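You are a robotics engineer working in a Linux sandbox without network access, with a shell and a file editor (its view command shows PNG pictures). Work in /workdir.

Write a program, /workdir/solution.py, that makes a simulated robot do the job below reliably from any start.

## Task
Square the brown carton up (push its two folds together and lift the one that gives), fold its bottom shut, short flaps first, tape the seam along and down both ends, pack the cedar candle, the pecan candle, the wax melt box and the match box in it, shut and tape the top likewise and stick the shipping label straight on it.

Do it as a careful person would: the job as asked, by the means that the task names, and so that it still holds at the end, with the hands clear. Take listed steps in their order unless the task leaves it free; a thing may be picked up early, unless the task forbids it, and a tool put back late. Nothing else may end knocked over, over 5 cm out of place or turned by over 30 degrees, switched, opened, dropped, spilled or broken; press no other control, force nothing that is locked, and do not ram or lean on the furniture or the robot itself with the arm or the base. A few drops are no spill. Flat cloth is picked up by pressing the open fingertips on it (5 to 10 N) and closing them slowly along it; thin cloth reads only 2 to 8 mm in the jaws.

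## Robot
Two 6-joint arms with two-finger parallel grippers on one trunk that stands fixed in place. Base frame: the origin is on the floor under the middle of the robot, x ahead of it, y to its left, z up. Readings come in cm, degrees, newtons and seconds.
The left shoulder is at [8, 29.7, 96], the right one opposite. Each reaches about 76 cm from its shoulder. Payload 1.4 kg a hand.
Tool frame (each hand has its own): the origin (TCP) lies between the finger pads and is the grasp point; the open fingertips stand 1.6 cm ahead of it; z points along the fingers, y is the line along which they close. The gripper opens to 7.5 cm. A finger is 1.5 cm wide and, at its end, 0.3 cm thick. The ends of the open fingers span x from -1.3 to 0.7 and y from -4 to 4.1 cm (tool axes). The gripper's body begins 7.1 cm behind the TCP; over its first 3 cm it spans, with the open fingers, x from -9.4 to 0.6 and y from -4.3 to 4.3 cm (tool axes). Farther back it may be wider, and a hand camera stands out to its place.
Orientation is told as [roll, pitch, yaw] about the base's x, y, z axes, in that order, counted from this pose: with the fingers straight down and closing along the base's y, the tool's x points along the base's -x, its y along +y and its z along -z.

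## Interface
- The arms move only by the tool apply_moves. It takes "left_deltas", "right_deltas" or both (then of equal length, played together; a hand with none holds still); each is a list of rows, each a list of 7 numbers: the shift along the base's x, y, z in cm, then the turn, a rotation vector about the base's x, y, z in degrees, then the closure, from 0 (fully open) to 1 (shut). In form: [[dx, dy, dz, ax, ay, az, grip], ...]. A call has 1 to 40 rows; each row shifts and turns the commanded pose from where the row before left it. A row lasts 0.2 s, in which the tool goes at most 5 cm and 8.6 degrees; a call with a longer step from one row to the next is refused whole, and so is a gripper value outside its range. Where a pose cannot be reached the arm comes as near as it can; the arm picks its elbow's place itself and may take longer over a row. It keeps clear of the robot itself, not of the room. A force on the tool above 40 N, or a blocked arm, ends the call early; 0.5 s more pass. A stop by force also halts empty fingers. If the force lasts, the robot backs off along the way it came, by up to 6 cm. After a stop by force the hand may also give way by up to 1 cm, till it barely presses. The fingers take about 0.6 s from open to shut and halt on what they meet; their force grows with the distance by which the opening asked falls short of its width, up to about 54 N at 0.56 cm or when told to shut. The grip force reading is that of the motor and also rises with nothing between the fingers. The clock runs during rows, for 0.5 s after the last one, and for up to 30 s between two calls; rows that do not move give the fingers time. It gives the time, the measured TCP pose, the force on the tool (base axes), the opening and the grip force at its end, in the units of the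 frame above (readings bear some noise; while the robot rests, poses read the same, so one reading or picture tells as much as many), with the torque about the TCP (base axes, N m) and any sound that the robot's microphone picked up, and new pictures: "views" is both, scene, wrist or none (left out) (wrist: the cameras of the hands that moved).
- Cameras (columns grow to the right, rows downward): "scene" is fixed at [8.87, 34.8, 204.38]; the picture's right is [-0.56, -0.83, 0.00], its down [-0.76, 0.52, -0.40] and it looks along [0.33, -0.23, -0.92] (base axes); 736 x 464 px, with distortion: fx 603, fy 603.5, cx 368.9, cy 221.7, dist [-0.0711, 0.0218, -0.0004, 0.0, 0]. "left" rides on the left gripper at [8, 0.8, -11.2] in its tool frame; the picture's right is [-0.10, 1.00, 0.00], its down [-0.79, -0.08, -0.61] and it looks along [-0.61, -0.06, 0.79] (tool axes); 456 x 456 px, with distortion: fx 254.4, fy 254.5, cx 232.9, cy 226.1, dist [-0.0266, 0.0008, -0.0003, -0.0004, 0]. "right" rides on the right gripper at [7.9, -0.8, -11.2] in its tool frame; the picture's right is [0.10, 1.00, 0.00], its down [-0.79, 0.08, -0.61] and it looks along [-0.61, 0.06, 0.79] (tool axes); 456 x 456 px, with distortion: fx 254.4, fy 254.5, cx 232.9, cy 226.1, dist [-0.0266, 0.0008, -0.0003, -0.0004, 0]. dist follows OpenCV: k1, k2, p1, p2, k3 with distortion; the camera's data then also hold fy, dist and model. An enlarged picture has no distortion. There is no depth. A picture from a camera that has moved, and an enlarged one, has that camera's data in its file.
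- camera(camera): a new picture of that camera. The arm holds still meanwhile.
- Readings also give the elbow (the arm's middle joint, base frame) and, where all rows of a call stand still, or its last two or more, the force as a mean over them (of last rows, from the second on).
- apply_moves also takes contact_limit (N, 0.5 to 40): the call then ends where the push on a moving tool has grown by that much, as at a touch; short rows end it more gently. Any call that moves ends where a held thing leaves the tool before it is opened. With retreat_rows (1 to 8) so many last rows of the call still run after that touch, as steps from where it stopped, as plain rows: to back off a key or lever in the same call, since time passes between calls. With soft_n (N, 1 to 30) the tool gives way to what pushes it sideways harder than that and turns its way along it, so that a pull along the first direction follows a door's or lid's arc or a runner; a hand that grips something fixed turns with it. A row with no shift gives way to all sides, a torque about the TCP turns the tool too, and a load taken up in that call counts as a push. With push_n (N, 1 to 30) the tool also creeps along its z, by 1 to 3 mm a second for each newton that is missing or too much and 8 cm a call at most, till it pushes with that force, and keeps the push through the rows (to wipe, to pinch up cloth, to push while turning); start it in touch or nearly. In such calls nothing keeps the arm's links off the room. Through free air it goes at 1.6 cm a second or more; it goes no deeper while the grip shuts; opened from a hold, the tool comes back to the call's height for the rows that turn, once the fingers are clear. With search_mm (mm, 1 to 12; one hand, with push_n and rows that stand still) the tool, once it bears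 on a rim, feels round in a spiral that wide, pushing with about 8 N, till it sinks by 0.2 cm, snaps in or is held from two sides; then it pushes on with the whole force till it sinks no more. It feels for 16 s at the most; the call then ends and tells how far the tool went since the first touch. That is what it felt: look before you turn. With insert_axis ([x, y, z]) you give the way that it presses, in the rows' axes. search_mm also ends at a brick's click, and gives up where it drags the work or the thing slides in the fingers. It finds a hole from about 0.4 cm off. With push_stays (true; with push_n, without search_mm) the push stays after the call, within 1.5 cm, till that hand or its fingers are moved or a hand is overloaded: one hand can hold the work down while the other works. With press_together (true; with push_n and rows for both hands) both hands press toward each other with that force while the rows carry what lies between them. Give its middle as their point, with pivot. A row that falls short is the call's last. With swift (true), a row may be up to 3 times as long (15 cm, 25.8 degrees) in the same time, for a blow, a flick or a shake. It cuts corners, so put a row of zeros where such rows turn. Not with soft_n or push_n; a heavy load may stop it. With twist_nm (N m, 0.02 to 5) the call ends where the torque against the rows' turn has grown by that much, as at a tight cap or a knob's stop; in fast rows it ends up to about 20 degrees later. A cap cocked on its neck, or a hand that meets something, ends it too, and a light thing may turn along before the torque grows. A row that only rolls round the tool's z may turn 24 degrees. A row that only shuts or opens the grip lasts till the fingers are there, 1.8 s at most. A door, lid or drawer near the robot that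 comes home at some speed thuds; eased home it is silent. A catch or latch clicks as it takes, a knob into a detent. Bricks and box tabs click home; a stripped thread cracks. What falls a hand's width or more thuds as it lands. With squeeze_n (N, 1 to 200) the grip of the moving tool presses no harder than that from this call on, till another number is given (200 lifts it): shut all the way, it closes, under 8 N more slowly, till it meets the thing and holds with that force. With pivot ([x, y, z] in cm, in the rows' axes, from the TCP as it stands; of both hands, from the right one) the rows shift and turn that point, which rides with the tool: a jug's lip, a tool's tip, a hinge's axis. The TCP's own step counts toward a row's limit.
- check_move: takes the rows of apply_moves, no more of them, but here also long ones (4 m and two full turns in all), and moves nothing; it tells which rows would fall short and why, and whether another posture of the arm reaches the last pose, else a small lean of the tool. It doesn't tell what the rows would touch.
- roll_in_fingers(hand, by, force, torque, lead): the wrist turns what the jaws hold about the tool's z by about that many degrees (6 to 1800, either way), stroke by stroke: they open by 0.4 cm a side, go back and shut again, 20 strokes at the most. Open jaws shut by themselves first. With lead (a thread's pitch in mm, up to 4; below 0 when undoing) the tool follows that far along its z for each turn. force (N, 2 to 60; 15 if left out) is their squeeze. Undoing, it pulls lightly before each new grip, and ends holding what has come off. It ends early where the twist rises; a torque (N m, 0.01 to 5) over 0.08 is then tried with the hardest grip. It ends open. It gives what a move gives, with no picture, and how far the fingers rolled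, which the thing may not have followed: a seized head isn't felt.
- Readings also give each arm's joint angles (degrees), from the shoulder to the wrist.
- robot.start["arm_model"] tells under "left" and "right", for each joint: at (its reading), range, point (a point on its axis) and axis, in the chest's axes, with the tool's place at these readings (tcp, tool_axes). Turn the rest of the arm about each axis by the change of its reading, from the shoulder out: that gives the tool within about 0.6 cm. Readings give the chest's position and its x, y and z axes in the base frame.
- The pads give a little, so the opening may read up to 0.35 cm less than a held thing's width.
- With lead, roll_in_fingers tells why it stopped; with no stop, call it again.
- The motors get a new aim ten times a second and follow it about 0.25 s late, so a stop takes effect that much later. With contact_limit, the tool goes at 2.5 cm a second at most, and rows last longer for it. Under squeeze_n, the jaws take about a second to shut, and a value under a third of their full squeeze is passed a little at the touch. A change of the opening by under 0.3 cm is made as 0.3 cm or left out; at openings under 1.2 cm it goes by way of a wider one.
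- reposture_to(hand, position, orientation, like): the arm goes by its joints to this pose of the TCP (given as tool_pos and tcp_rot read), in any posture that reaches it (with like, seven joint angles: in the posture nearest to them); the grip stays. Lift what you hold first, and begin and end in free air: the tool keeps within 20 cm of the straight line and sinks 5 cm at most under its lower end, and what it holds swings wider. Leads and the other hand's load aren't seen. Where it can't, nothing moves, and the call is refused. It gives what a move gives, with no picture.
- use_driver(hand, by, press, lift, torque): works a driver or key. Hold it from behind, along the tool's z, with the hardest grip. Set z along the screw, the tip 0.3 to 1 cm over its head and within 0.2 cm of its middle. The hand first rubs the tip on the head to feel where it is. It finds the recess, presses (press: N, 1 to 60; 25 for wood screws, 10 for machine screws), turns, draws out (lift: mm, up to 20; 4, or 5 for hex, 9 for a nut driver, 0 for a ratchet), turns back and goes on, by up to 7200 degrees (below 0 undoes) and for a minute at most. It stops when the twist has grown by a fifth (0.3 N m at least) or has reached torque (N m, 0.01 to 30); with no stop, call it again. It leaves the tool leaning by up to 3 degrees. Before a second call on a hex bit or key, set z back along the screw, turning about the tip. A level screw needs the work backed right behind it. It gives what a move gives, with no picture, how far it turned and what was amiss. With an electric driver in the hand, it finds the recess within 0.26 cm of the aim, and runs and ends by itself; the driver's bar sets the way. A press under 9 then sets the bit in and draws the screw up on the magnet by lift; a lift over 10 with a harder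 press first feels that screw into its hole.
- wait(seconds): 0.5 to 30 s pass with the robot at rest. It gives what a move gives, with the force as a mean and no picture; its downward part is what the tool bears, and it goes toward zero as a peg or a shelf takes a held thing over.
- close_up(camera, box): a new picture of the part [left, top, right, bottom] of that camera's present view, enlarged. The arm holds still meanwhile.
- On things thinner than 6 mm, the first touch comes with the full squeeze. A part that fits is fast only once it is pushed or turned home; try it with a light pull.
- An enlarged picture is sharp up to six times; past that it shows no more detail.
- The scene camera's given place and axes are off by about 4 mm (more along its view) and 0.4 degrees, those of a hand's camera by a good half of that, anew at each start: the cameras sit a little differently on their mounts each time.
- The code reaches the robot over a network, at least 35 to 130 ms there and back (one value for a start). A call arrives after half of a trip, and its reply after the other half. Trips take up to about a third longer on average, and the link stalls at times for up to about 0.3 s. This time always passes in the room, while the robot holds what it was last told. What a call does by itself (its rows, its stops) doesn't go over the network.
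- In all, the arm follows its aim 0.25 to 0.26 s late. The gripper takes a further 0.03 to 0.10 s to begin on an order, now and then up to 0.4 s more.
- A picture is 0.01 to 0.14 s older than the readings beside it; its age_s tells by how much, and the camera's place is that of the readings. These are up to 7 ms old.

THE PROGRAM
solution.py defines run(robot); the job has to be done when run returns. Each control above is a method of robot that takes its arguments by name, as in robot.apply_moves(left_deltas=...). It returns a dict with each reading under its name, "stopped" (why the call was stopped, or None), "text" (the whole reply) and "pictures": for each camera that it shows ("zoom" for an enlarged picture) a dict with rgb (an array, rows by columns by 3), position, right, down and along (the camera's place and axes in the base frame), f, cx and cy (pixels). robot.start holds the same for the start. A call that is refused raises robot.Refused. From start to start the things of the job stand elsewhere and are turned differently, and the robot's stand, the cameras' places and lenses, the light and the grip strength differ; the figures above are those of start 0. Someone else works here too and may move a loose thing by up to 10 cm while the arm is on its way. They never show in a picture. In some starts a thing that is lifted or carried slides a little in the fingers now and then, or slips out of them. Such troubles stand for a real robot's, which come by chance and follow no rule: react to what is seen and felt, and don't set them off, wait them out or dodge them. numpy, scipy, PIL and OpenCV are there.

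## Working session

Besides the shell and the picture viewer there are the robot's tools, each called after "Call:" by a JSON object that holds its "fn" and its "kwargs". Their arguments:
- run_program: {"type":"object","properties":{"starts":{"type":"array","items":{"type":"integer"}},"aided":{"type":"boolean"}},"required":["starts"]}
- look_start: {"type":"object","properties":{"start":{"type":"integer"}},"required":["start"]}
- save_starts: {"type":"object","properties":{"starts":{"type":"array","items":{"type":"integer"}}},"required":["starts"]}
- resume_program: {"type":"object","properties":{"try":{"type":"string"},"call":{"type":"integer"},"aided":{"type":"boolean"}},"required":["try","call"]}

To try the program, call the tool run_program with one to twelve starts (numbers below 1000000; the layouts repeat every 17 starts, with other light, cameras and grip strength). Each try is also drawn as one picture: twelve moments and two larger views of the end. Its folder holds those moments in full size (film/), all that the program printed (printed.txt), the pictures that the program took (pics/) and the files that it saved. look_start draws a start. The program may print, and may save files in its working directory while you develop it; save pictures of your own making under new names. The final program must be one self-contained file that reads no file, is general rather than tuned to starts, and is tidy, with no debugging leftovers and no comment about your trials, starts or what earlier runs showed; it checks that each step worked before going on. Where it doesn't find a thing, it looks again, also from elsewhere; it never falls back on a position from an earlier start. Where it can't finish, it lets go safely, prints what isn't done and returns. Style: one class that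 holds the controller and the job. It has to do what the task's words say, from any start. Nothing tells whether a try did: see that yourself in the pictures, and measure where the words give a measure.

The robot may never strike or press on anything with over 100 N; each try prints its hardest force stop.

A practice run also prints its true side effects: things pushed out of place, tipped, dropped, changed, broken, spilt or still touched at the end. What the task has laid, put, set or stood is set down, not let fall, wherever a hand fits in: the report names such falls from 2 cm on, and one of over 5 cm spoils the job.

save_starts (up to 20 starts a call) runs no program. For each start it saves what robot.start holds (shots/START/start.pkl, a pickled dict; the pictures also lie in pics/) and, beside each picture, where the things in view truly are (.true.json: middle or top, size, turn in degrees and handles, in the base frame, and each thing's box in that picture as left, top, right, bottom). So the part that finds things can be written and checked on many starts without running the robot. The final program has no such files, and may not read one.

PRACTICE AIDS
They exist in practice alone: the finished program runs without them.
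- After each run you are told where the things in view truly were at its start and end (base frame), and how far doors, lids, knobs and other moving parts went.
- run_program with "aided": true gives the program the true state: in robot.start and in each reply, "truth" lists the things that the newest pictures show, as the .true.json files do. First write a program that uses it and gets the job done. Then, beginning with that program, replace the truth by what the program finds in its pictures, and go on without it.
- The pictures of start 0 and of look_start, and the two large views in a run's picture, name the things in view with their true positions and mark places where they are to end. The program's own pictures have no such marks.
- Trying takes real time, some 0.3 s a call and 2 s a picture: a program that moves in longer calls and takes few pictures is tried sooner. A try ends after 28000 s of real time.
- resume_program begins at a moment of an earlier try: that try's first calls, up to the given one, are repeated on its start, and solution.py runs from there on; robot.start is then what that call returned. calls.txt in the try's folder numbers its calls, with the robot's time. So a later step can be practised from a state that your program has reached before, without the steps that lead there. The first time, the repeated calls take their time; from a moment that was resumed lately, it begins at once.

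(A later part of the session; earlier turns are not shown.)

```bash
cd /workdir; ls; ls src dev; wc -l src/*.py solution.py; cat dev/e19.py; cat src/p5_fold.py
```

```text
dev
pics
runs
shots
solution.py
src
start0
dev:
b.sh
board.png
core.py
d.sh
dry.py
e1.py
e10.py
e11.py
e12.py
e13.py
e14.py
e15.py
e16.py
e17.py
e18.py
e19.py
e2.py
e3.py
e4.py
e5.py
e6.py
e7.py
e8.py
e9.py
fik.py
gun.png
lib.py
m0.png
m12.png
m6.png
mont.py
o.png
o1.png
replay.py
s2.py
s3.py
s4.py
srch.py
t.py
tools.py

src:
dev.py
p0_geom.py
p1_ctl.py
p2_see.py
p3_open.py
p4_turn.py
p5_fold.py
p6_gun.py
   114 src/dev.py
   414 src/p0_geom.py
   164 src/p1_ctl.py
    22 src/p2_see.py
   118 src/p3_open.py
    46 src/p4_turn.py
    77 src/p5_fold.py
    47 src/p6_gun.py
  1009 solution.py
  2011 total
def experiment(c):
    c.focus=(48,-5,94)
    folds={('left',-1):90,('right',-1):90}
    for w in ('back','front'):
        K=c.K(); c.place_carton(K,folds); c.fold(K,-1,w,95); folds[w,-1]=50
    c.place_carton(c.K(),folds); c.mark('long')

    # ---- folding the flaps

    def folding_style(self, K, end, wall, farthest):
        """The hand that has most room to fold this flap, and its style."""
        styles = np.array([(along, first, first + more, sideways, roll) for along in (-2, 0, 2)
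                           for first in range(-60, 1, 10) for more in (0, 20, 40, 60)
                           for sideways in range(-45, 46, 15) for roll in range(0, 360, 30)])
        styles = styles[np.abs(overhang(styles) - 55) < 15]
        angles = np.r_[0, np.linspace(0, farthest, 5)]
        paths = np.stack([folding_pose(K, end, wall, styles, angle) for angle in angles], 1)
        paths[:, 0, 2, 3] += 3
        touched = [carton_plates(K, {(wall, end): angle})[f'carton {wall} {end}'] for angle in angles]
        cost = .04 * np.abs(overhang(styles) - 55) + np.abs(styles - (0, 0, -5, 0, 0)) @ (.05, 0, .003, .006, 0)
        scores = {hand: np.minimum(self.rooms(hand, paths, 0, [f'carton {wall} {end}'], touched, 9)[0], 1.2) - cost
                  for hand in SIDE}
        hand = max(SIDE, key=lambda hand: scores[hand].max())
        style = styles[scores[hand].argmax()]
        self.log_(hand, [*style, overhang(style)], scores[hand].max())
        if scores[hand].max() < -2:
            raise RuntimeError(f'no room to fold the {wall} flap')
        return hand, style

    def fold(self, K, end, wall, farthest):
        """Presses down on a flap's edge with slanting fingers, so steeply that the carton stays, and takes it over."""
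        hand, style = self.folding_style(K, end, wall, farthest)
        finger = lambda angle: folding_pose(K, end, wall, style, angle)
        inward = (K @ flap_frame(wall, end))[:3, 1]
        self.park(OTHER[hand])
        self.travel(hand, shifted(finger(0), 3 * Z), gap=0)
        self.move(hand, shifted(finger(0), 1.3 * Z), step=1)
        offset = self.lag(hand) * (.7, .7, 0)
        angle, push = 0., FLAP_FORCE * wall_frames()[wall][1]
        for _ in range(20):
            slant = np.interp(angle, [0, 20, 45, 90], [10, 20, 27, 0])
            force = push * (inward * sin(slant) - Z * cos(slant))
            self.move(hand, loaded(hand, shifted(finger(angle), offset), force), step=.8, turn=3)
            lag = (apply(finger(angle), FINGERTIP) - self.tip(hand)) @ (K @ flap_frame(wall, end, angle))[:3, 1]
            self.note_(int(angle), [push, lag])
            if angle >= farthest:
                break
            push = np.clip(push + 2.5 * lag, 4, 20)
            if lag < .8:
                angle = min(farthest, angle + 14)
        else:
            raise RuntimeError(f'the {wall} flap does not fold')
        self.move(hand, finger(75), finger(60), shifted(finger(45), 2 * Z), step=1.2)
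        self.note_('off')

    def creasing_pose(self, K, end, wall, style, depth, middle):
        """The pose of a hand astride a wall. Style: the place along the wall, the lean along it, the roll."""
        along, lean, roll = style
        hinge = K @ flap_frame(wall, end)
        return hinge @ tip_pose(vec(along, middle, -depth), rot(Y, lean) @ DOWN @ rot(Z, roll))

    def crease(self, K, end, wall, gap, hold=3):
        """Pinches a half-folded flap against the inside of its wall, so that it springs back no farther than level."""
        styles = list(itertools.product(np.arange(-4, 5), np.arange(-35, 36, 5), (0, 180)))
        stages = (-7, 1.6), (-3, 1.6), (CREASE_DEPTH, 1.6), (CREASE_DEPTH, .4)
        paths = [[self.creasing_pose(K, end, wall, style, *stage) for stage in stages] for style in styles]
        skip = ('carton left', 'carton right')
        scores = {hand: np.minimum(self.rooms(hand, paths, 4, skip)[0], 2) - np.abs(styles) @ (.03, .01, 0) for hand in SIDE}
        hand = max(SIDE, key=lambda hand: scores[hand].max() + .3 * SIDE[hand] * np.sign(paths[0][0][1, 3] - K[1, 3]))
        above, near, down, pinched = paths[scores[hand].argmax()]
        self.log_(hand, styles[scores[hand].argmax()], scores[hand].max())
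        self.travel(hand, above, gap=6)
        self.move(hand, near, step=1.5)
        lag = self.lag(hand)
        self.move(hand, loaded(hand, shifted(down, lag), -5 * Z), step=.8)
        self.note_('astride')
        for _ in range(3):
            if self.move(hand, loaded(hand, shifted(pinched, lag), -5 * Z), gap=gap, step=.3, hold=hold, squeeze_n=25):
                break
        self.note_('pinched')
        self.move(hand, shifted(down, lag), gap=6, step=.4)
        self.move(hand, above, step=1.5)
        self.note_('creased')
```

Call:
{"fn": "resume_program", "kwargs": {"try": "040_start5", "call": 107, "aided": true}}

```text
start 5: the program ran to its end; ended at 238 s after 49 calls; force stops 0; side effects: none; picture: runs/046_start5/film.png
truly, at the start (base frame, cm): brown carton middle [46.2, 3.0, 76.2], turned -92.0 degrees; cedar candle middle [62.0, 29.4, 78.3], turned -91.0 degrees; brown carton inside top [41.7, 3.2, 83.6], turned -92.0 degrees; pecan candle middle [54.0, 20.6, 78.3], turned -91.0 degrees; wax melt box middle [62.0, 20.4, 77.8], turned -91.0 degrees; match box middle [54.0, 29.7, 77.5], turned -91.0 degrees; shipping label middle [49.3, -35.9, 83.5], turned -118.0 degrees; brown carton back bottom flap middle [36.8, -11.1, 77.1], turned to 0.0 degrees (shut 90.0, open 0.0); brown carton back wall middle [45.6, -11.5, 77.1], turned to 178.0 degrees (shut 90.0, open 0.0); brown carton front bottom flap middle [37.5, 3.4, 76.2], turned to 0.0 degrees (shut 90.0, open 0.0); brown carton left bottom flap middle [38.0, 6.6, 76.8], turned to 0.0 degrees (shut 90.0, open 0.0); brown carton left wall middle [46.3, 6.3, 76.8], turned to 2.0 degrees (shut 90.0, open 0.0); brown carton back top flap middle [54.3,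 -11.8, 77.1], turned to 0.0 degrees (shut 90.0, open 0.0); brown carton front top flap middle [55.0, 2.6, 76.2], turned to 0.0 degrees (shut 90.0, open 0.0); brown carton left top flap middle [54.7, 5.9, 76.8], turned to 0.0 degrees (shut 90.0, open 0.0); teal t-shirt middle [49.1, 63.9, 79.1], its own corners (two of the hem, then the upper outer ends) [[45.9, 62.8, 76.9], [48.5, 62.2, 76.1], [54.9, 55.3, 76.1], [46.4, 73.9, 76.2]], the middle of its top edge [53.4, 65.6, 76.2], 21% lying open
truly, at the end (base frame, cm): brown carton middle [45.6, -1.3, 88.4], turned -88.0 degrees; cedar candle middle [62.0, 29.4, 78.3], turned -91.0 degrees; brown carton inside top [53.0, -1.1, 92.9], turned -88.0 degrees; pecan candle middle [54.0, 20.6, 78.3], turned -91.0 degrees; wax melt box middle [62.0, 20.4, 77.8], turned -91.0 degrees; match box middle [54.0, 29.7, 77.5], turned -91.0 degrees; shipping label middle [49.3, -35.9, 83.5], turned -118.0 degrees; brown carton front bottom flap middle [45.7, -1.3, 97.2], turned to 1.5 degrees (shut 90.0, open 0.0); brown carton left bottom flap middle [52.7, 5.5, 93.0], turned to 91.4 degrees (shut 90.0, open 0.0); brown carton right bottom flap middle [53.4, -8.4, 92.9], turned to 92.0 degrees (shut 90.0, open 0.0); brown carton back bottom flap middle [57.9, -1.6, 96.2], turned to 43.1 degrees (shut 90.0, open 0.0); brown carton left wall middle [52.7, 9.2, 88.4], turned to 87.3 degrees (shut 90.0, open 0.0); brown carton right wall middle [53.3, -12.1, 88.4], turned to 87.3 degrees (shut 90.0, open 0.0); brown carton front top flap middle [45.5, -1.4, 79.6], turned to -1.4 degrees (shut 90.0, open 0.0); brown carton back wall middle [60.5, -1.6, 88.4], turned to 92.7 degrees (shut 90.0, open 0.0); brown carton left top flap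 middle [52.7, 9.2, 80.0], turned to -0.0 degrees (shut 90.0, open 0.0)
truly, parts that move: brown carton back bottom flap turns from 90 (shut) to 0 (open) degrees: 0 at the start, -0.9 to 86.2 on the way, 43.1 at the end; brown carton back wall turns from 90 (shut) to 0 (open) degrees: 178 at the start, 89.9 to 178 on the way, 92.7 at the end; brown carton front bottom flap turns from 90 (shut) to 0 (open) degrees: 0 at the start, 0 to 10.2 on the way, 1.5 at the end; brown carton left bottom flap turns from 90 (shut) to 0 (open) degrees: 0 at the start, 0 to 91.4 on the way, 91.4 at the end; brown carton left wall turns from 90 (shut) to 0 (open) degrees: 2 at the start, 2 to 90.1 on the way, 87.3 at the end; brown carton back top flap turns from 90 (shut) to 0 (open) degrees: 0 at the start, -2.6 to 1.5 on the way, 1.2 at the end; brown carton front top flap turns from 90 (shut) to 0 (open) degrees: 0 at the start, -2.4 to 2.5 on the way, -1.4 at the end; brown carton left top flap turns from 90 (shut) to 0 (open) degrees: 0 at the start, 0 to 0 on the way, -0 at the end
0 0 1] g6.0 |r [52.4 -4.2 99.2] F[4 0 11] bb=8 lb=91 rb=92 w=89 K[44.3 -2.2 88.4] x88
#118 28 [9.3 0.3] |l [24.6 40.2 99.8] F[0 1 1] g6.0 |r [51.2 -4.4 99.0] F[5 2 9] bb=14 bt=-3 lb=91 rb=92 w=88 K[43.8 -2.2 88.4] x89
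#120 42 [10.0 -1.7] |l [24.6 40.2 99.8] F[1 -1 0] g6.0 |r [48.0 -4.3 96.9] F[1 0 8] bb=48 lb=91 rb=92 w=88 K[44.3 -2.2 88.4] x89
#122 56 [5.8 -0.4] |l [24.6 40.2 99.8] F[0 0 1] g6.0 |r [47.9 -4.4 96.7] F[0 -2 4] bb=51 lb=91 rb=92 w=88 K[44.2 -2.2 88.4] x89
#124 70 [4.9 0.8] |l [24.6 40.2 99.8] F[0 0 1] g6.0 |r [47.9 -3.6 96.6] F[-1 -4 4] bb=50 lb=91 rb=92 w=90 K[44.2 -1.9 88.4] x89
#126 70 [7.0 0.1] |l [24.6 40.2 99.8] F[0 -1 0] g6.0 |r [47.5 -3.6 96.0] F[1 -1 6] bb=57 ft=2 lb=91 rb=92 w=90 K[44.2 -1.9 88.4] x89
#128 84 [7.3 -0.4] |l [24.6 40.2 99.8] F[0 -1 0] g6.0 |r [46.8 -3.8 94.3] F[2 2 6] bb=78 ft=2 lb=91 rb=92 w=90 K[44.2 -1.9 88.4] x89
#130 95 [6.3 -0.2] |l [24.6 40.2 99.8] F[1 -1 0] g6.0 |r [46.7 -3.8 93.5] F[-1 1 5] bb=86 ft=2 lb=91 rb=92 w=90 K[44.2 -1.9 88.4] x89
#132 off |l [24.6 40.2 99.8] F[0 0 1] g6.0 |r [49.3 -4.6 98.3] F[0 0 -2] bb=43 lb=91 rb=92 w=87 K[44.2 -2.1 88.4] x89
<right: [0 0 40 -45 180 53] 0.7> #138 0 [10.5 -1.2] |l [24.6 40.2 99.8] F[1 0 0] g6.0 |r [35.6 -0.7 98.6] F[0 -2 10] bb=43 fb=5 lb=91 rb=92 w=87 K[44.3 -2.1 88.4] x89
#140 14 [7.6 -1.1] |l [24.6 40.2 99.8] F[0 0 1] g6.0 |r [37.1 -0.3 98.7] F[-4 -1 4] bb=43 fb=7 ft=-2 lb=91 rb=92 w=87 K[45.5 -1.7 88.4] x89
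#142 28 [4.7 -0.7] |l [24.6 40.2 99.8] F[0 0 1] g6.0 |r [38.6 0.1 98.8] F[-5 1 3] bb=43 fb=6 ft=-2 lb=91 rb=92 w=87 K[47.1 -1.3 88.4] x88
#144 42 [4.0 -0.2] |l [24.6 40.2 99.8] F[1 -1 1] g6.0 |r [40.2 0.4 98.5] F[-2 1 5] bb=43 fb=4 ft=-2 lb=91 rb=92 w=87 K[48.8 -1.2 88.4] x86
#146 56 [4.0 0.5] |l [24.6 40.2 99.8] F[0 0 0] g6.0 |r [41.2 0.5 97.9] F[0 1 6] bb=43 fb=8 ft=-2 lb=91 rb=92 w=87 K[49.0 -1.2 88.4] x86
#148 70 [5.3 0.9] |l [24.6 40.2 99.8] F[0 0 1] g6.0 |r [42.0 0.5 97.1] F[0 1 7] bb=43 fb=10 ft=-2 lb=91 rb=92 w=87 K[49.1 -1.2 88.4] x86
#150 70 [7.5 -2.5] |l [24.6 40.2 99.8] F[0 0 0] g6.0 |r [41.1 -1.3 93.1] F[-1 0 2] bb=43 fb=2 ft=-2 lb=91 rb=92 w=87 K[53.0 -1.5 88.4] x92
#152 84 [4.0 -3.0] |l [24.6 40.2 99.8] F[1 0 0] g6.0 |r [40.7 -1.0 91.6] F[3 1 0] bb=43 lb=91 rb=92 w=87 K[53.0 -1.5 88.4] x92
#154 95 [4.0 -3.3] |l [24.6 40.2 99.8] F[0 0 1] g6.0 |r [40.5 -0.9 90.5] F[3 0 1] bb=43 lb=91 rb=92 w=87 K[53.0 -1.4 88.4] x92
#156 off |l [24.6 40.2 99.8] F[0 -1 1] g6.0 |r [40.1 0.1 99.6] F[-5 0 -2] bb=43 lb=91 rb=92 w=87 K[53.0 -1.5 88.4] x92
@long=156
```

```bash
cd /workdir; cat src/p0_geom.py
```

```text
"""Makes up a flat carton, packs it, tapes it and labels it with a two-armed robot.

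Lengths are in cm, angles in degrees, forces in N. Poses are 4 x 4 matrices in the base frame.
"""
import itertools

import cv2
import numpy as np
from scipy.spatial.transform import Rotation

X, Y, Z = np.eye(3)
DOWN = np.diag([-1., 1., -1.])
SIDE = {'left': 1, 'right': -1}
OTHER = {'left': 'right', 'right': 'left'}
TABLE = 76.
FREE_AIR = 3.

# The arms. Joints: swing, shoulder, elbow, wrist pitch, wrist yaw, roll.
SHOULDER_OUT, UPPER_ARM, FOREARM, WRIST_LINK = 2., 26.4, 25.22, 7.4
WRIST = np.array([-4.4, 0, -16.63])
FINGERTIP = np.array([0, 0, 1.6])
TIP_BALLS = 16
FINGER_EDGES = np.array([(x, y, -1.) for x in (0, -.75) for y in (-.2, .2)])
JOINT_LOW = np.array([-140, -88, 3, -74.2, -88, -118])
JOINT_HIGH = np.array([140, 118, 161.2, 101.8, 88, 118])
LINK_GUARD = np.array([.6, .3, 1.1, 2.9, 1, 0, 0, 0, 0, 1.5, 1])
JOINT_STIFFNESS = np.array([80., 80, 80, 10, 10, 10])

# The carton. Its frame has x toward the left wall, y toward the back wall and z toward the top.
LENGTH, WIDTH, CARD, FLAP = 21., 14.5, .35, 7.3
LONG_HINGE, SHORT_HINGE = 5.1, 4.7
REACH = LONG_HINGE + FLAP
OVERBEND = 135.
PINCH = 8.
CREASE_DEPTH = 3.2
OVER_EDGE, FLAP_FORCE = 2.3, .5

# The tape gun. Its frame has its origin at the head end of the handle, x toward the head and z along the roll's axis.
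GUN_HEIGHT, GUN_WEIGHT = 2.9, 5.
GUN_CENTRE, ROLLER, ROLLER_RADIUS = np.array([4., 1, 0]), np.array([16.55, -3.3, 0]), 1.2
GUN_BALLS = np.array([(x, 0, 0, 1.7) for x in (-11.5, -9, -6.5, -4, -1.5)]
                     + [(6.15 + 2.7 * np.cos(a), 2.7 + 2.7 * np.sin(a), 0, 3.1) for a in np.arange(8) * np.pi / 4]
                     + [(x, y, z, 1.3) for x, y in ((1, -1.3), (8, -2), (13, -2), (16.5, -3.3)) for z in (-1.7, 1.7)])


def vec(*values):
    return np.array(values, float)


def unit(v):
    return v / np.linalg.norm(v, axis=-1, keepdims=True)


def sin(degrees):
    return np.sin(np.radians(degrees))


def cos(degrees):
    return np.cos(np.radians(degrees))


def heading(v):
    return np.degrees(np.arctan2(v[1], v[0]))


def wrap(degrees, period=360):
    return (degrees + period / 2) % period - period / 2


def rot(axis, degrees):
    return Rotation.from_rotvec(unit(np.asarray(axis, float)) * degrees, degrees=True).as_matrix()


def rotvec(R):
    return Rotation.from_matrix(R).as_rotvec(degrees=True)


def axes(z, x):
    """The rotation whose z is the given one and whose x is as near to the given one as can be."""
    z = unit(np.asarray(z, float))
    x = unit(x - z * np.dot(x, z))
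    return np.column_stack([x, np.cross(z, x), z])


def pose(position=(0, 0, 0), R=np.eye(3)):
    M = np.eye(4)
    M[:3, :3], M[:3, 3] = R, position
    return M


def tip_pose(point, R, aside=0.):
    """The tool pose that has the end of the fingers, or a place so far aside of it along y, at this point."""
    return pose(point - R @ (FINGERTIP + aside * Y), R)


def leaning(yaw=0., outward=0., leftward=0.):
    """The tool's axes with the fingers swung from straight down, all then turned by the yaw."""
    return rot(Z, yaw) @ rot(X, leftward) @ rot(Y, -outward) @ DOWN


def apply(M, points):
    return np.asarray(points, float) @ M[:3, :3].T + M[:3, 3]


def inverse(M):
    return np.linalg.inv(M)


def shifted(M, step):
    return pose(step) @ M


def backed(M, distance):
    return M @ pose((0, 0, -distance))


def turned(M, point, axis, degrees):
    R = rot(axis, degrees)
    return pose(point - R @ point, R) @ M


def blend(A, B, s):
    turn = Rotation.from_rotvec(s * rotvec(B[:3, :3] @ A[:3, :3].T), degrees=True).as_matrix()
    return pose(A[:3, 3] + s * (B[:3, 3] - A[:3, 3]), turn @ A[:3, :3])


def steps_between(A, B, step, turn):
    far = max(np.linalg.norm(B[:3, 3] - A[:3, 3]) / step, np.linalg.norm(rotvec(B[:3, :3] @ A[:3, :3].T)) / turn)
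    return max(1, int(np.ceil(far - 1e-6)))


def densified(poses, step=3., turn=10.):
    out = [poses[0]]
    for A, B in zip(poses, poses[1:]):
        n = steps_between(A, B, step, turn)
        out += [blend(A, B, k / n) for k in range(1, n + 1)]
    return np.array(out)


def in_step(paths, step, turn):
    """Cuts the hands' paths into equally many short steps, so that they reach their waypoints together."""
    rows = {hand: [path[0]] for hand, path in paths.items()}
    for i in range(max(map(len, paths.values())) - 1):
        legs = {hand: (path[min(i, len(path) - 1)], path[min(i + 1, len(path) - 1)]) for hand, path in paths.items()}
        n = max(steps_between(A, B, step, turn) for A, B in legs.values())
        for hand, (A, B) in legs.items():
            rows[hand] += [blend(A, B, k / n) for k in range(1, n + 1)]
    return rows


def arm_base(hand):
    return vec(6, 30 * SIDE[hand], 96)


def solve_joints(hand, M):
    """The joint angles for tool poses, and how far inside their limits they are (below 0: out of reach)."""
    R = M[..., :3, :3]
    wrist = M[..., :3, 3] + R @ WRIST - arm_base(hand)
    swing = np.arctan2(wrist[..., 1], wrist[..., 0])
    out = np.stack([np.cos(swing), np.sin(swing), 0 * swing], -1)
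    z = R[..., 2]
    pitch = np.arctan2((z * out).sum(-1), -z[..., 2])
    r = (wrist * out).sum(-1) - SHOULDER_OUT - WRIST_LINK * np.sin(pitch)
    up = wrist[..., 2] + WRIST_LINK * np.cos(pitch)
    span = np.hypot(r, up)
    elbow = np.arccos(np.clip((span ** 2 - UPPER_ARM ** 2 - FOREARM ** 2) / (2 * UPPER_ARM * FOREARM), -1, 1))
    shoulder = np.arctan2(r, up) - np.arctan2(FOREARM * np.sin(elbow), UPPER_ARM + FOREARM * np.cos(elbow))
    k = out * np.cos(pitch)[..., None] + Z * np.sin(pitch)[..., None]
    yaw = np.arcsin(np.clip((z * np.cross(Z, out)).sum(-1), -1, 1))
    roll = np.arctan2((R[..., 1] * k).sum(-1), -(R[..., 0] * k).sum(-1))
    q = wrap(np.degrees(np.stack([swing, shoulder, elbow, np.pi - pitch - shoulder - elbow, yaw, roll], -1)))
    margin = np.minimum(q - JOINT_LOW, JOINT_HIGH - q).min(-1)
    return q, np.minimum(margin, 15 * (UPPER_ARM + FOREARM - 0.5 - span))


def arm_frames(hand, q):
    """The tool poses for joint angles, with a point on each joint's axis and that axis."""
    swing, shoulder, elbow, bend, yaw, roll = np.radians(np.moveaxis(q, -1, 0))[..., None]
    out = X * np.cos(swing) + Y * np.sin(swing)
    side = np.cross(Z, out)
    link = lambda a: out * np.sin(a) + Z * np.cos(a)
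    total = shoulder + elbow + bend
    p0 = arm_base(hand) + 0 * out
    p1 = p0 + SHOULDER_OUT * out
    p2 = p1 + UPPER_ARM * link(shoulder)
    p3 = p2 + FOREARM * link(shoulder + elbow)
    p4 = p3 + WRIST_LINK * link(total)
    k = link(total - np.pi / 2)
    z = link(total) * np.cos(yaw) + side * np.sin(yaw)
    x = -k * np.cos(roll) - np.cross(z, k) * np.sin(roll)
    M = np.zeros(q.shape[:-1] + (4, 4))
    M[..., :3, :3] = np.stack([x, np.cross(z, x), z], -1)
    M[..., :3, 3] = p4 - M[..., :3, :3] @ WRIST
    M[..., 3, 3] = 1
    return M, np.stack([p0, p1, p2, p3, p4, p4], -2), np.stack([Z + 0 * z, side, side, side, k, z], -2)


def loaded(hand, M, force, point=None):
    """The command that leaves the soft arm at M while the tool exerts this force at the point."""
    q = solve_joints(hand, M)[0]
    _, points, joint_axes = arm_frames(hand, q)
    point = apply(M, FINGERTIP) if point is None else point
    torque = np.cross(joint_axes, point - points) @ force / 100
    return arm_frames(hand, np.clip(q + np.degrees(torque / JOINT_STIFFNESS), JOINT_LOW + 1, JOINT_HIGH - 1))[0]


def stiffness(hand, M, point):
    """The force in N for each cm by which this point of the tool is pushed off its place, as a matrix."""
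    _, points, joint_axes = arm_frames(hand, solve_joints(hand, M)[0])
    levers = np.cross(joint_axes, point - points)
    return np.linalg.inv(levers.T @ (levers / JOINT_STIFFNESS[:, None]) / 100)


def capped(v, limit):
    return v * min(1., limit / max(np.linalg.norm(v), 1e-9))


def hand_balls(hand, gap):
    """Balls (x, y, z, radius in the tool frame) that cover the fingers, the gripper's body and its camera."""
    balls = []
    for z, out, radius, xs in ((1.35, .15, .25, (-.35, .35)), (0, .3, .35, (.25, -.6, -1.3)),
                               (-2, .55, .6, (0, -1.5, -3)), (-4.3, 1.1, 1, (-.4, -2.5, -4.5)),
                               (-5.8, 1.9, 1, (-.4, -3, -6, -8.5))):
        balls += [(x, s * (gap / 2 + out), z, radius) for s in (-1, 1) for x in xs]
    balls += [(x, y, -7.5, 1.3) for x in (-.6, -4.4, -8.2) for y in (-3.1, 0, 3.1)]
    balls += [(-8.3, 0, -9.5, 1.5), (-4.4, 0, -10.5, 3), (-4.4, 0, -13.5, 3.1), (-4.4, 0, -16.6, 3.3)]
    balls += [(x, SIDE[hand] * .5, -11.5, .7) for x in (1, 2.5, 4, 5.5)] + [(8.7, SIDE[hand] * .8, -11.8, 1.8)]
    return np.array(balls)


def arm_balls(hand, q, tool_balls):
    """Balls in the base frame that cover the arm, after those that ride on its tool."""
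    M, points, joint_axes = arm_frames(hand, q)
    shoulder, elbow, pitch, wrist = np.moveaxis(points[..., 1:5, :], -2, 0)
    k, along = joint_axes[..., 4, :], unit(pitch - elbow)
    knee = elbow + 5.8 * np.cross(along, joint_axes[..., 2, :]) + 1.4 * along
    links = [(wrist + 5.3 * k, 3.7), ((wrist + 4 * k + pitch) / 2, 3.7), (pitch, 4.4), (elbow, 5), (knee, 4.6)]
    links += [(knee + (pitch - knee) * t, 3.9) for t in (.2, .4, .6, .8)]
    links += [(elbow + (shoulder - elbow) * t, 3.9) for t in (.2, .4)]
    riding = np.einsum('...ij,kj->...ki', M[..., :3, :3], tool_balls[:, :3]) + M[..., None, :3, 3]
    centres = np.concatenate([riding, np.stack([p for p, _ in links], -2)], -2)
    radii = np.r_[tool_balls[:, 3], [r for _, r in links]]
    return np.concatenate([centres, np.broadcast_to(radii[:, None], centres.shape[:-1] + (1,))], -1)


def box_gap(balls, box):
    """The least distance from the balls to a box given as (pose of its middle, half sizes)."""
    M, half = box
    d = np.abs((balls[..., :3] - M[:3, 3]) @ M[:3, :3]) - half
    return (np.linalg.norm(np.maximum(d, 0), axis=-1) + np.minimum(d.max(-1), 0) - balls[..., 3]).min(-1)


def arm_gap(balls, others):
    """The least distance between two arms, less what the robot itself keeps free round their links."""
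    r, s = (b[..., 3] + np.r_[np.zeros(b.shape[-2] - len(LINK_GUARD)), LINK_GUARD] for b in (balls, others))
    d = np.linalg.norm(balls[..., :, None, :3] - others[..., None, :, :3], axis=-1)
    return (d - r[..., :, None] - s[..., None, :]).min((-1, -2))


def box_corners(M, half):
    return apply(M, np.array(list(itertools.product((-1, 1), repeat=3))) * half)


def wall_frames(angle=90.):
    """For each wall: the pose of its inner face's middle in the carton's frame (y inward), and its width."""
    slant = WIDTH / 2 * vec(-cos(angle), sin(angle), 0)
    return {'front': (pose(-slant), LENGTH), 'back': (pose(slant, rot(Z, 180)), LENGTH),
            'left': (pose(LENGTH / 2 * X, rot(Z, 180 - angle)), WIDTH),
            'right': (pose(-LENGTH / 2 * X, rot(Z, -angle)), WIDTH)}


def flap_frame(wall, end, fold=0., angle=90.):
    """A flap's pose at the middle of its hinge: x along it, y toward its inner side, z out to its edge."""
    frame, width = wall_frames(angle)[wall]
    hinge = LONG_HINGE if width == LENGTH else SHORT_HINGE
    return frame @ pose((0, -CARD / 2, end * hinge), np.diag([end, 1., end]) @ rot(X, -fold))


def carton_plates(K, folds=None, angle=90.):
    """The walls and flaps as boxes. Folds holds the flaps' angles by (wall, end); end is 1 on top, -1 below."""
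    plates = {}
    for wall, (frame, width) in wall_frames(angle).items():
        plates['carton ' + wall] = (K @ frame @ pose((0, -CARD / 2, 0)), vec(width / 2, CARD / 2, LONG_HINGE))
        for end in (1, -1):
            flap = flap_frame(wall, end, (folds or {}).get((wall, end), 0.), angle) @ pose((0, 0, FLAP / 2))
            plates[f'carton {wall} {end}'] = (K @ flap, vec(width / 2 - .1, CARD / 2, FLAP / 2))
    return plates


def plate_corners(plates):
    return np.concatenate([box_corners(*plate) for plate in plates.values()])


def plate_points(plates):
    grid = np.array([(x, 0, z) for x in np.linspace(-1, 1, 7) for z in (-1, 0, 1)])
    return np.concatenate([apply(M, grid * half) for M, half in plates.values()])


def lying(flat, angle):
    """The carton's pose while it lies on its front wall, whose frame has x toward the top flaps."""
    return flat @ pose((0, -WIDTH / 2 * cos(angle), CARD + WIDTH / 2 * sin(angle)), np.column_stack([Y, Z, X]))


def carry_path(start, end, corners, lift=1., count=12):
    """Carton poses from start to end with its lowest corner just clear of the table."""
    path = []
    for s in np.linspace(0, 1, count):
        K = blend(start, end, s)
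        path.append(shifted(K, (TABLE + lift * min(1, 6 * s, 6 - 6 * s) - apply(K, corners)[:, 2].min()) * Z))


def project(picture, points):
    """The pixels at which a picture shows these points."""
    d = np.asarray(points, float) - picture['position']
    depth = np.maximum(d @ picture['along'], 1e-3)
    x, y = d @ picture['right'] / depth, d @ picture['down'] / depth
    if picture.get('dist') is not None:
        k1, k2, p1, p2, k3 = picture['dist']
        r = np.minimum(x * x + y * y, 2.5)
        g = 1 + r * (k1 + r * (k2 + r * k3))
        x, y = x * g + 2 * p1 * x * y + p2 * (r + 2 * x * x), y * g + p1 * (r + 2 * y * y) + 2 * p2 * x * y
    return np.stack([picture['f'] * x + picture['cx'], picture.get('fy', picture['f']) * y + picture['cy']], -1)


def rays(picture, pixels):
    pixels = np.asarray(pixels, float)
    K = np.array([[picture['f'], 0, picture['cx']], [0, picture.get('fy', picture['f']), picture['cy']], [0, 0, 1]])
    dist = None if picture.get('dist') is None else np.array(picture['dist'], float)
    n = cv2.undistortPoints(pixels.reshape(-1, 1, 2), K, dist).reshape(pixels.shape)
    return n[..., :1] * np.array(picture['right']) + n[..., 1:] * np.array(picture['down']) + picture['along']


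def on_plane(picture, pixels, height):
    d = rays(picture, pixels)
    return picture['position'] + d * ((height - picture['position'][2]) / d[..., 2:])


def seen_at(picture, image, points):
    """The values of an image of the picture's size at a grid of points in space; zero outside of it."""
    pixels = project(picture, points).astype(np.float32)
    return cv2.remap(image, pixels[..., 0], pixels[..., 1], cv2.INTER_LINEAR)


def grid(frame, xs, ys, z=0.):
    return apply(frame, np.stack(np.broadcast_arrays(xs[:, None], ys[None, :], z), -1))


def tint(picture, blur=1.):
    """For each pixel: the logs of red and of blue over green, and the log of green."""
    logs = np.log(cv2.GaussianBlur(picture['rgb'].astype(np.float32), (0, 0), blur) + 6)
    return np.dstack([logs[..., 0] - logs[..., 1], logs[..., 2] - logs[..., 1], logs[..., 1]])


def card_likeness(picture, inside):
    """From 1 where a pixel has the colour that the points on the carton have, to -1; 0 on the robot's black parts."""
    tints = tint(picture)
    samples = seen_at(picture, tints, inside).reshape(-1, 3)
    samples = samples[(samples[:, 0] > .05) & (samples[:, 1] < -.15)]
    if not len(samples):
        return np.zeros(tints.shape[:2], np.float32)
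    card = np.median(samples[samples[:, 0] <= np.quantile(samples[:, 0], .7)], axis=0)
    apart = np.hypot((tints[..., 0] - card[0]) / .115, (tints[..., 1] - card[1]) / .22)
    black = (tints[..., 2] < card[2] - .45) & (np.hypot(tints[..., 0], tints[..., 1]) < .22)
    return np.where(black, 0, np.clip(2.5 * (1 - apart), -1, 1)).astype(np.float32)


def folding_axes(style, angle):
    """The tool's axes in the frame of an upright flap.

    Style: the place along the flap, the hand's outward lean at first and at last, its lean along the flap, its roll.
    """
    _, first, last, sideways, roll = np.moveaxis(np.asarray(style, float), -1, 0)
    lean = first + (last - first) * np.clip((angle - 35) / 55, 0, 1)
    return Rotation.from_euler('XYZ', np.stack([180 + lean, sideways, roll - 90], -1), degrees=True).as_matrix()


def overhang(style):
    """The angle up to which a flap meets the slanting fingers with its edge."""
    edges = FINGER_EDGES @ np.swapaxes(folding_axes(style, 0), -1, -2)
    return np.degrees(np.arctan2(edges[..., 1], edges[..., 2])).max(-1)


def folding_pose(K, end, wall, style, angle):
    """The pose of a shut hand whose fingers reach over a flap's edge, or, once it is past their slant, press on it."""
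    R = rot(X, angle) @ folding_axes(style, angle)
    edges = FINGER_EDGES @ np.swapaxes(R, -1, -2)
    slants = np.arctan2(edges[..., 1], edges[..., 2])
    edge = np.take_along_axis(edges, slants.argmax(-1)[..., None, None], -2)[..., 0, :]
    slant = np.maximum(slants.max(-1), 0)
    aside = OVER_EDGE * edge[..., 0] / np.hypot(edge[..., 1], edge[..., 2])
    tip = np.stack([np.asarray(style)[..., 0] - np.clip(aside, -3, 3), -CARD / 2 - OVER_EDGE * np.sin(slant),
                    FLAP - OVER_EDGE * np.cos(slant)], -1) - .5 * np.stack([0 * slant, np.cos(slant), -np.sin(slant)], -1)
    M = np.zeros(R.shape[:-2] + (4, 4))
    M[..., :3, :3], M[..., :3, 3], M[..., 3, 3] = R, tip - R @ FINGERTIP, 1
    return K @ flap_frame(wall, end, angle) @ M


def gun_grip(tilt, along, facing):
    """The tool's pose in the gun's frame: tilted toward the head, its camera on that side (facing 1) or behind (-1)."""
    return pose((along, 0, 0), axes(vec(sin(tilt), 0, -cos(tilt)), facing * X))


def gun_on(seam, along, height, lean):
    """The gun's pose with its roller at this place over the seam, the handle leaning back by so many degrees."""
    R = np.column_stack([vec(sin(lean), 0, -cos(lean)), vec(-cos(lean), 0, -sin(lean)), Y])
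    return seam @ pose(vec(along, 0, height) - R @ ROLLER, R)


def moved_balls(M, balls):
    return np.c_[apply(M, balls[:, :3]), balls[:, 3]]


CARRY_GRIP, WORK_GRIP = gun_grip(12, -3.5, -1), gun_grip(22, -1.5, 1)
```

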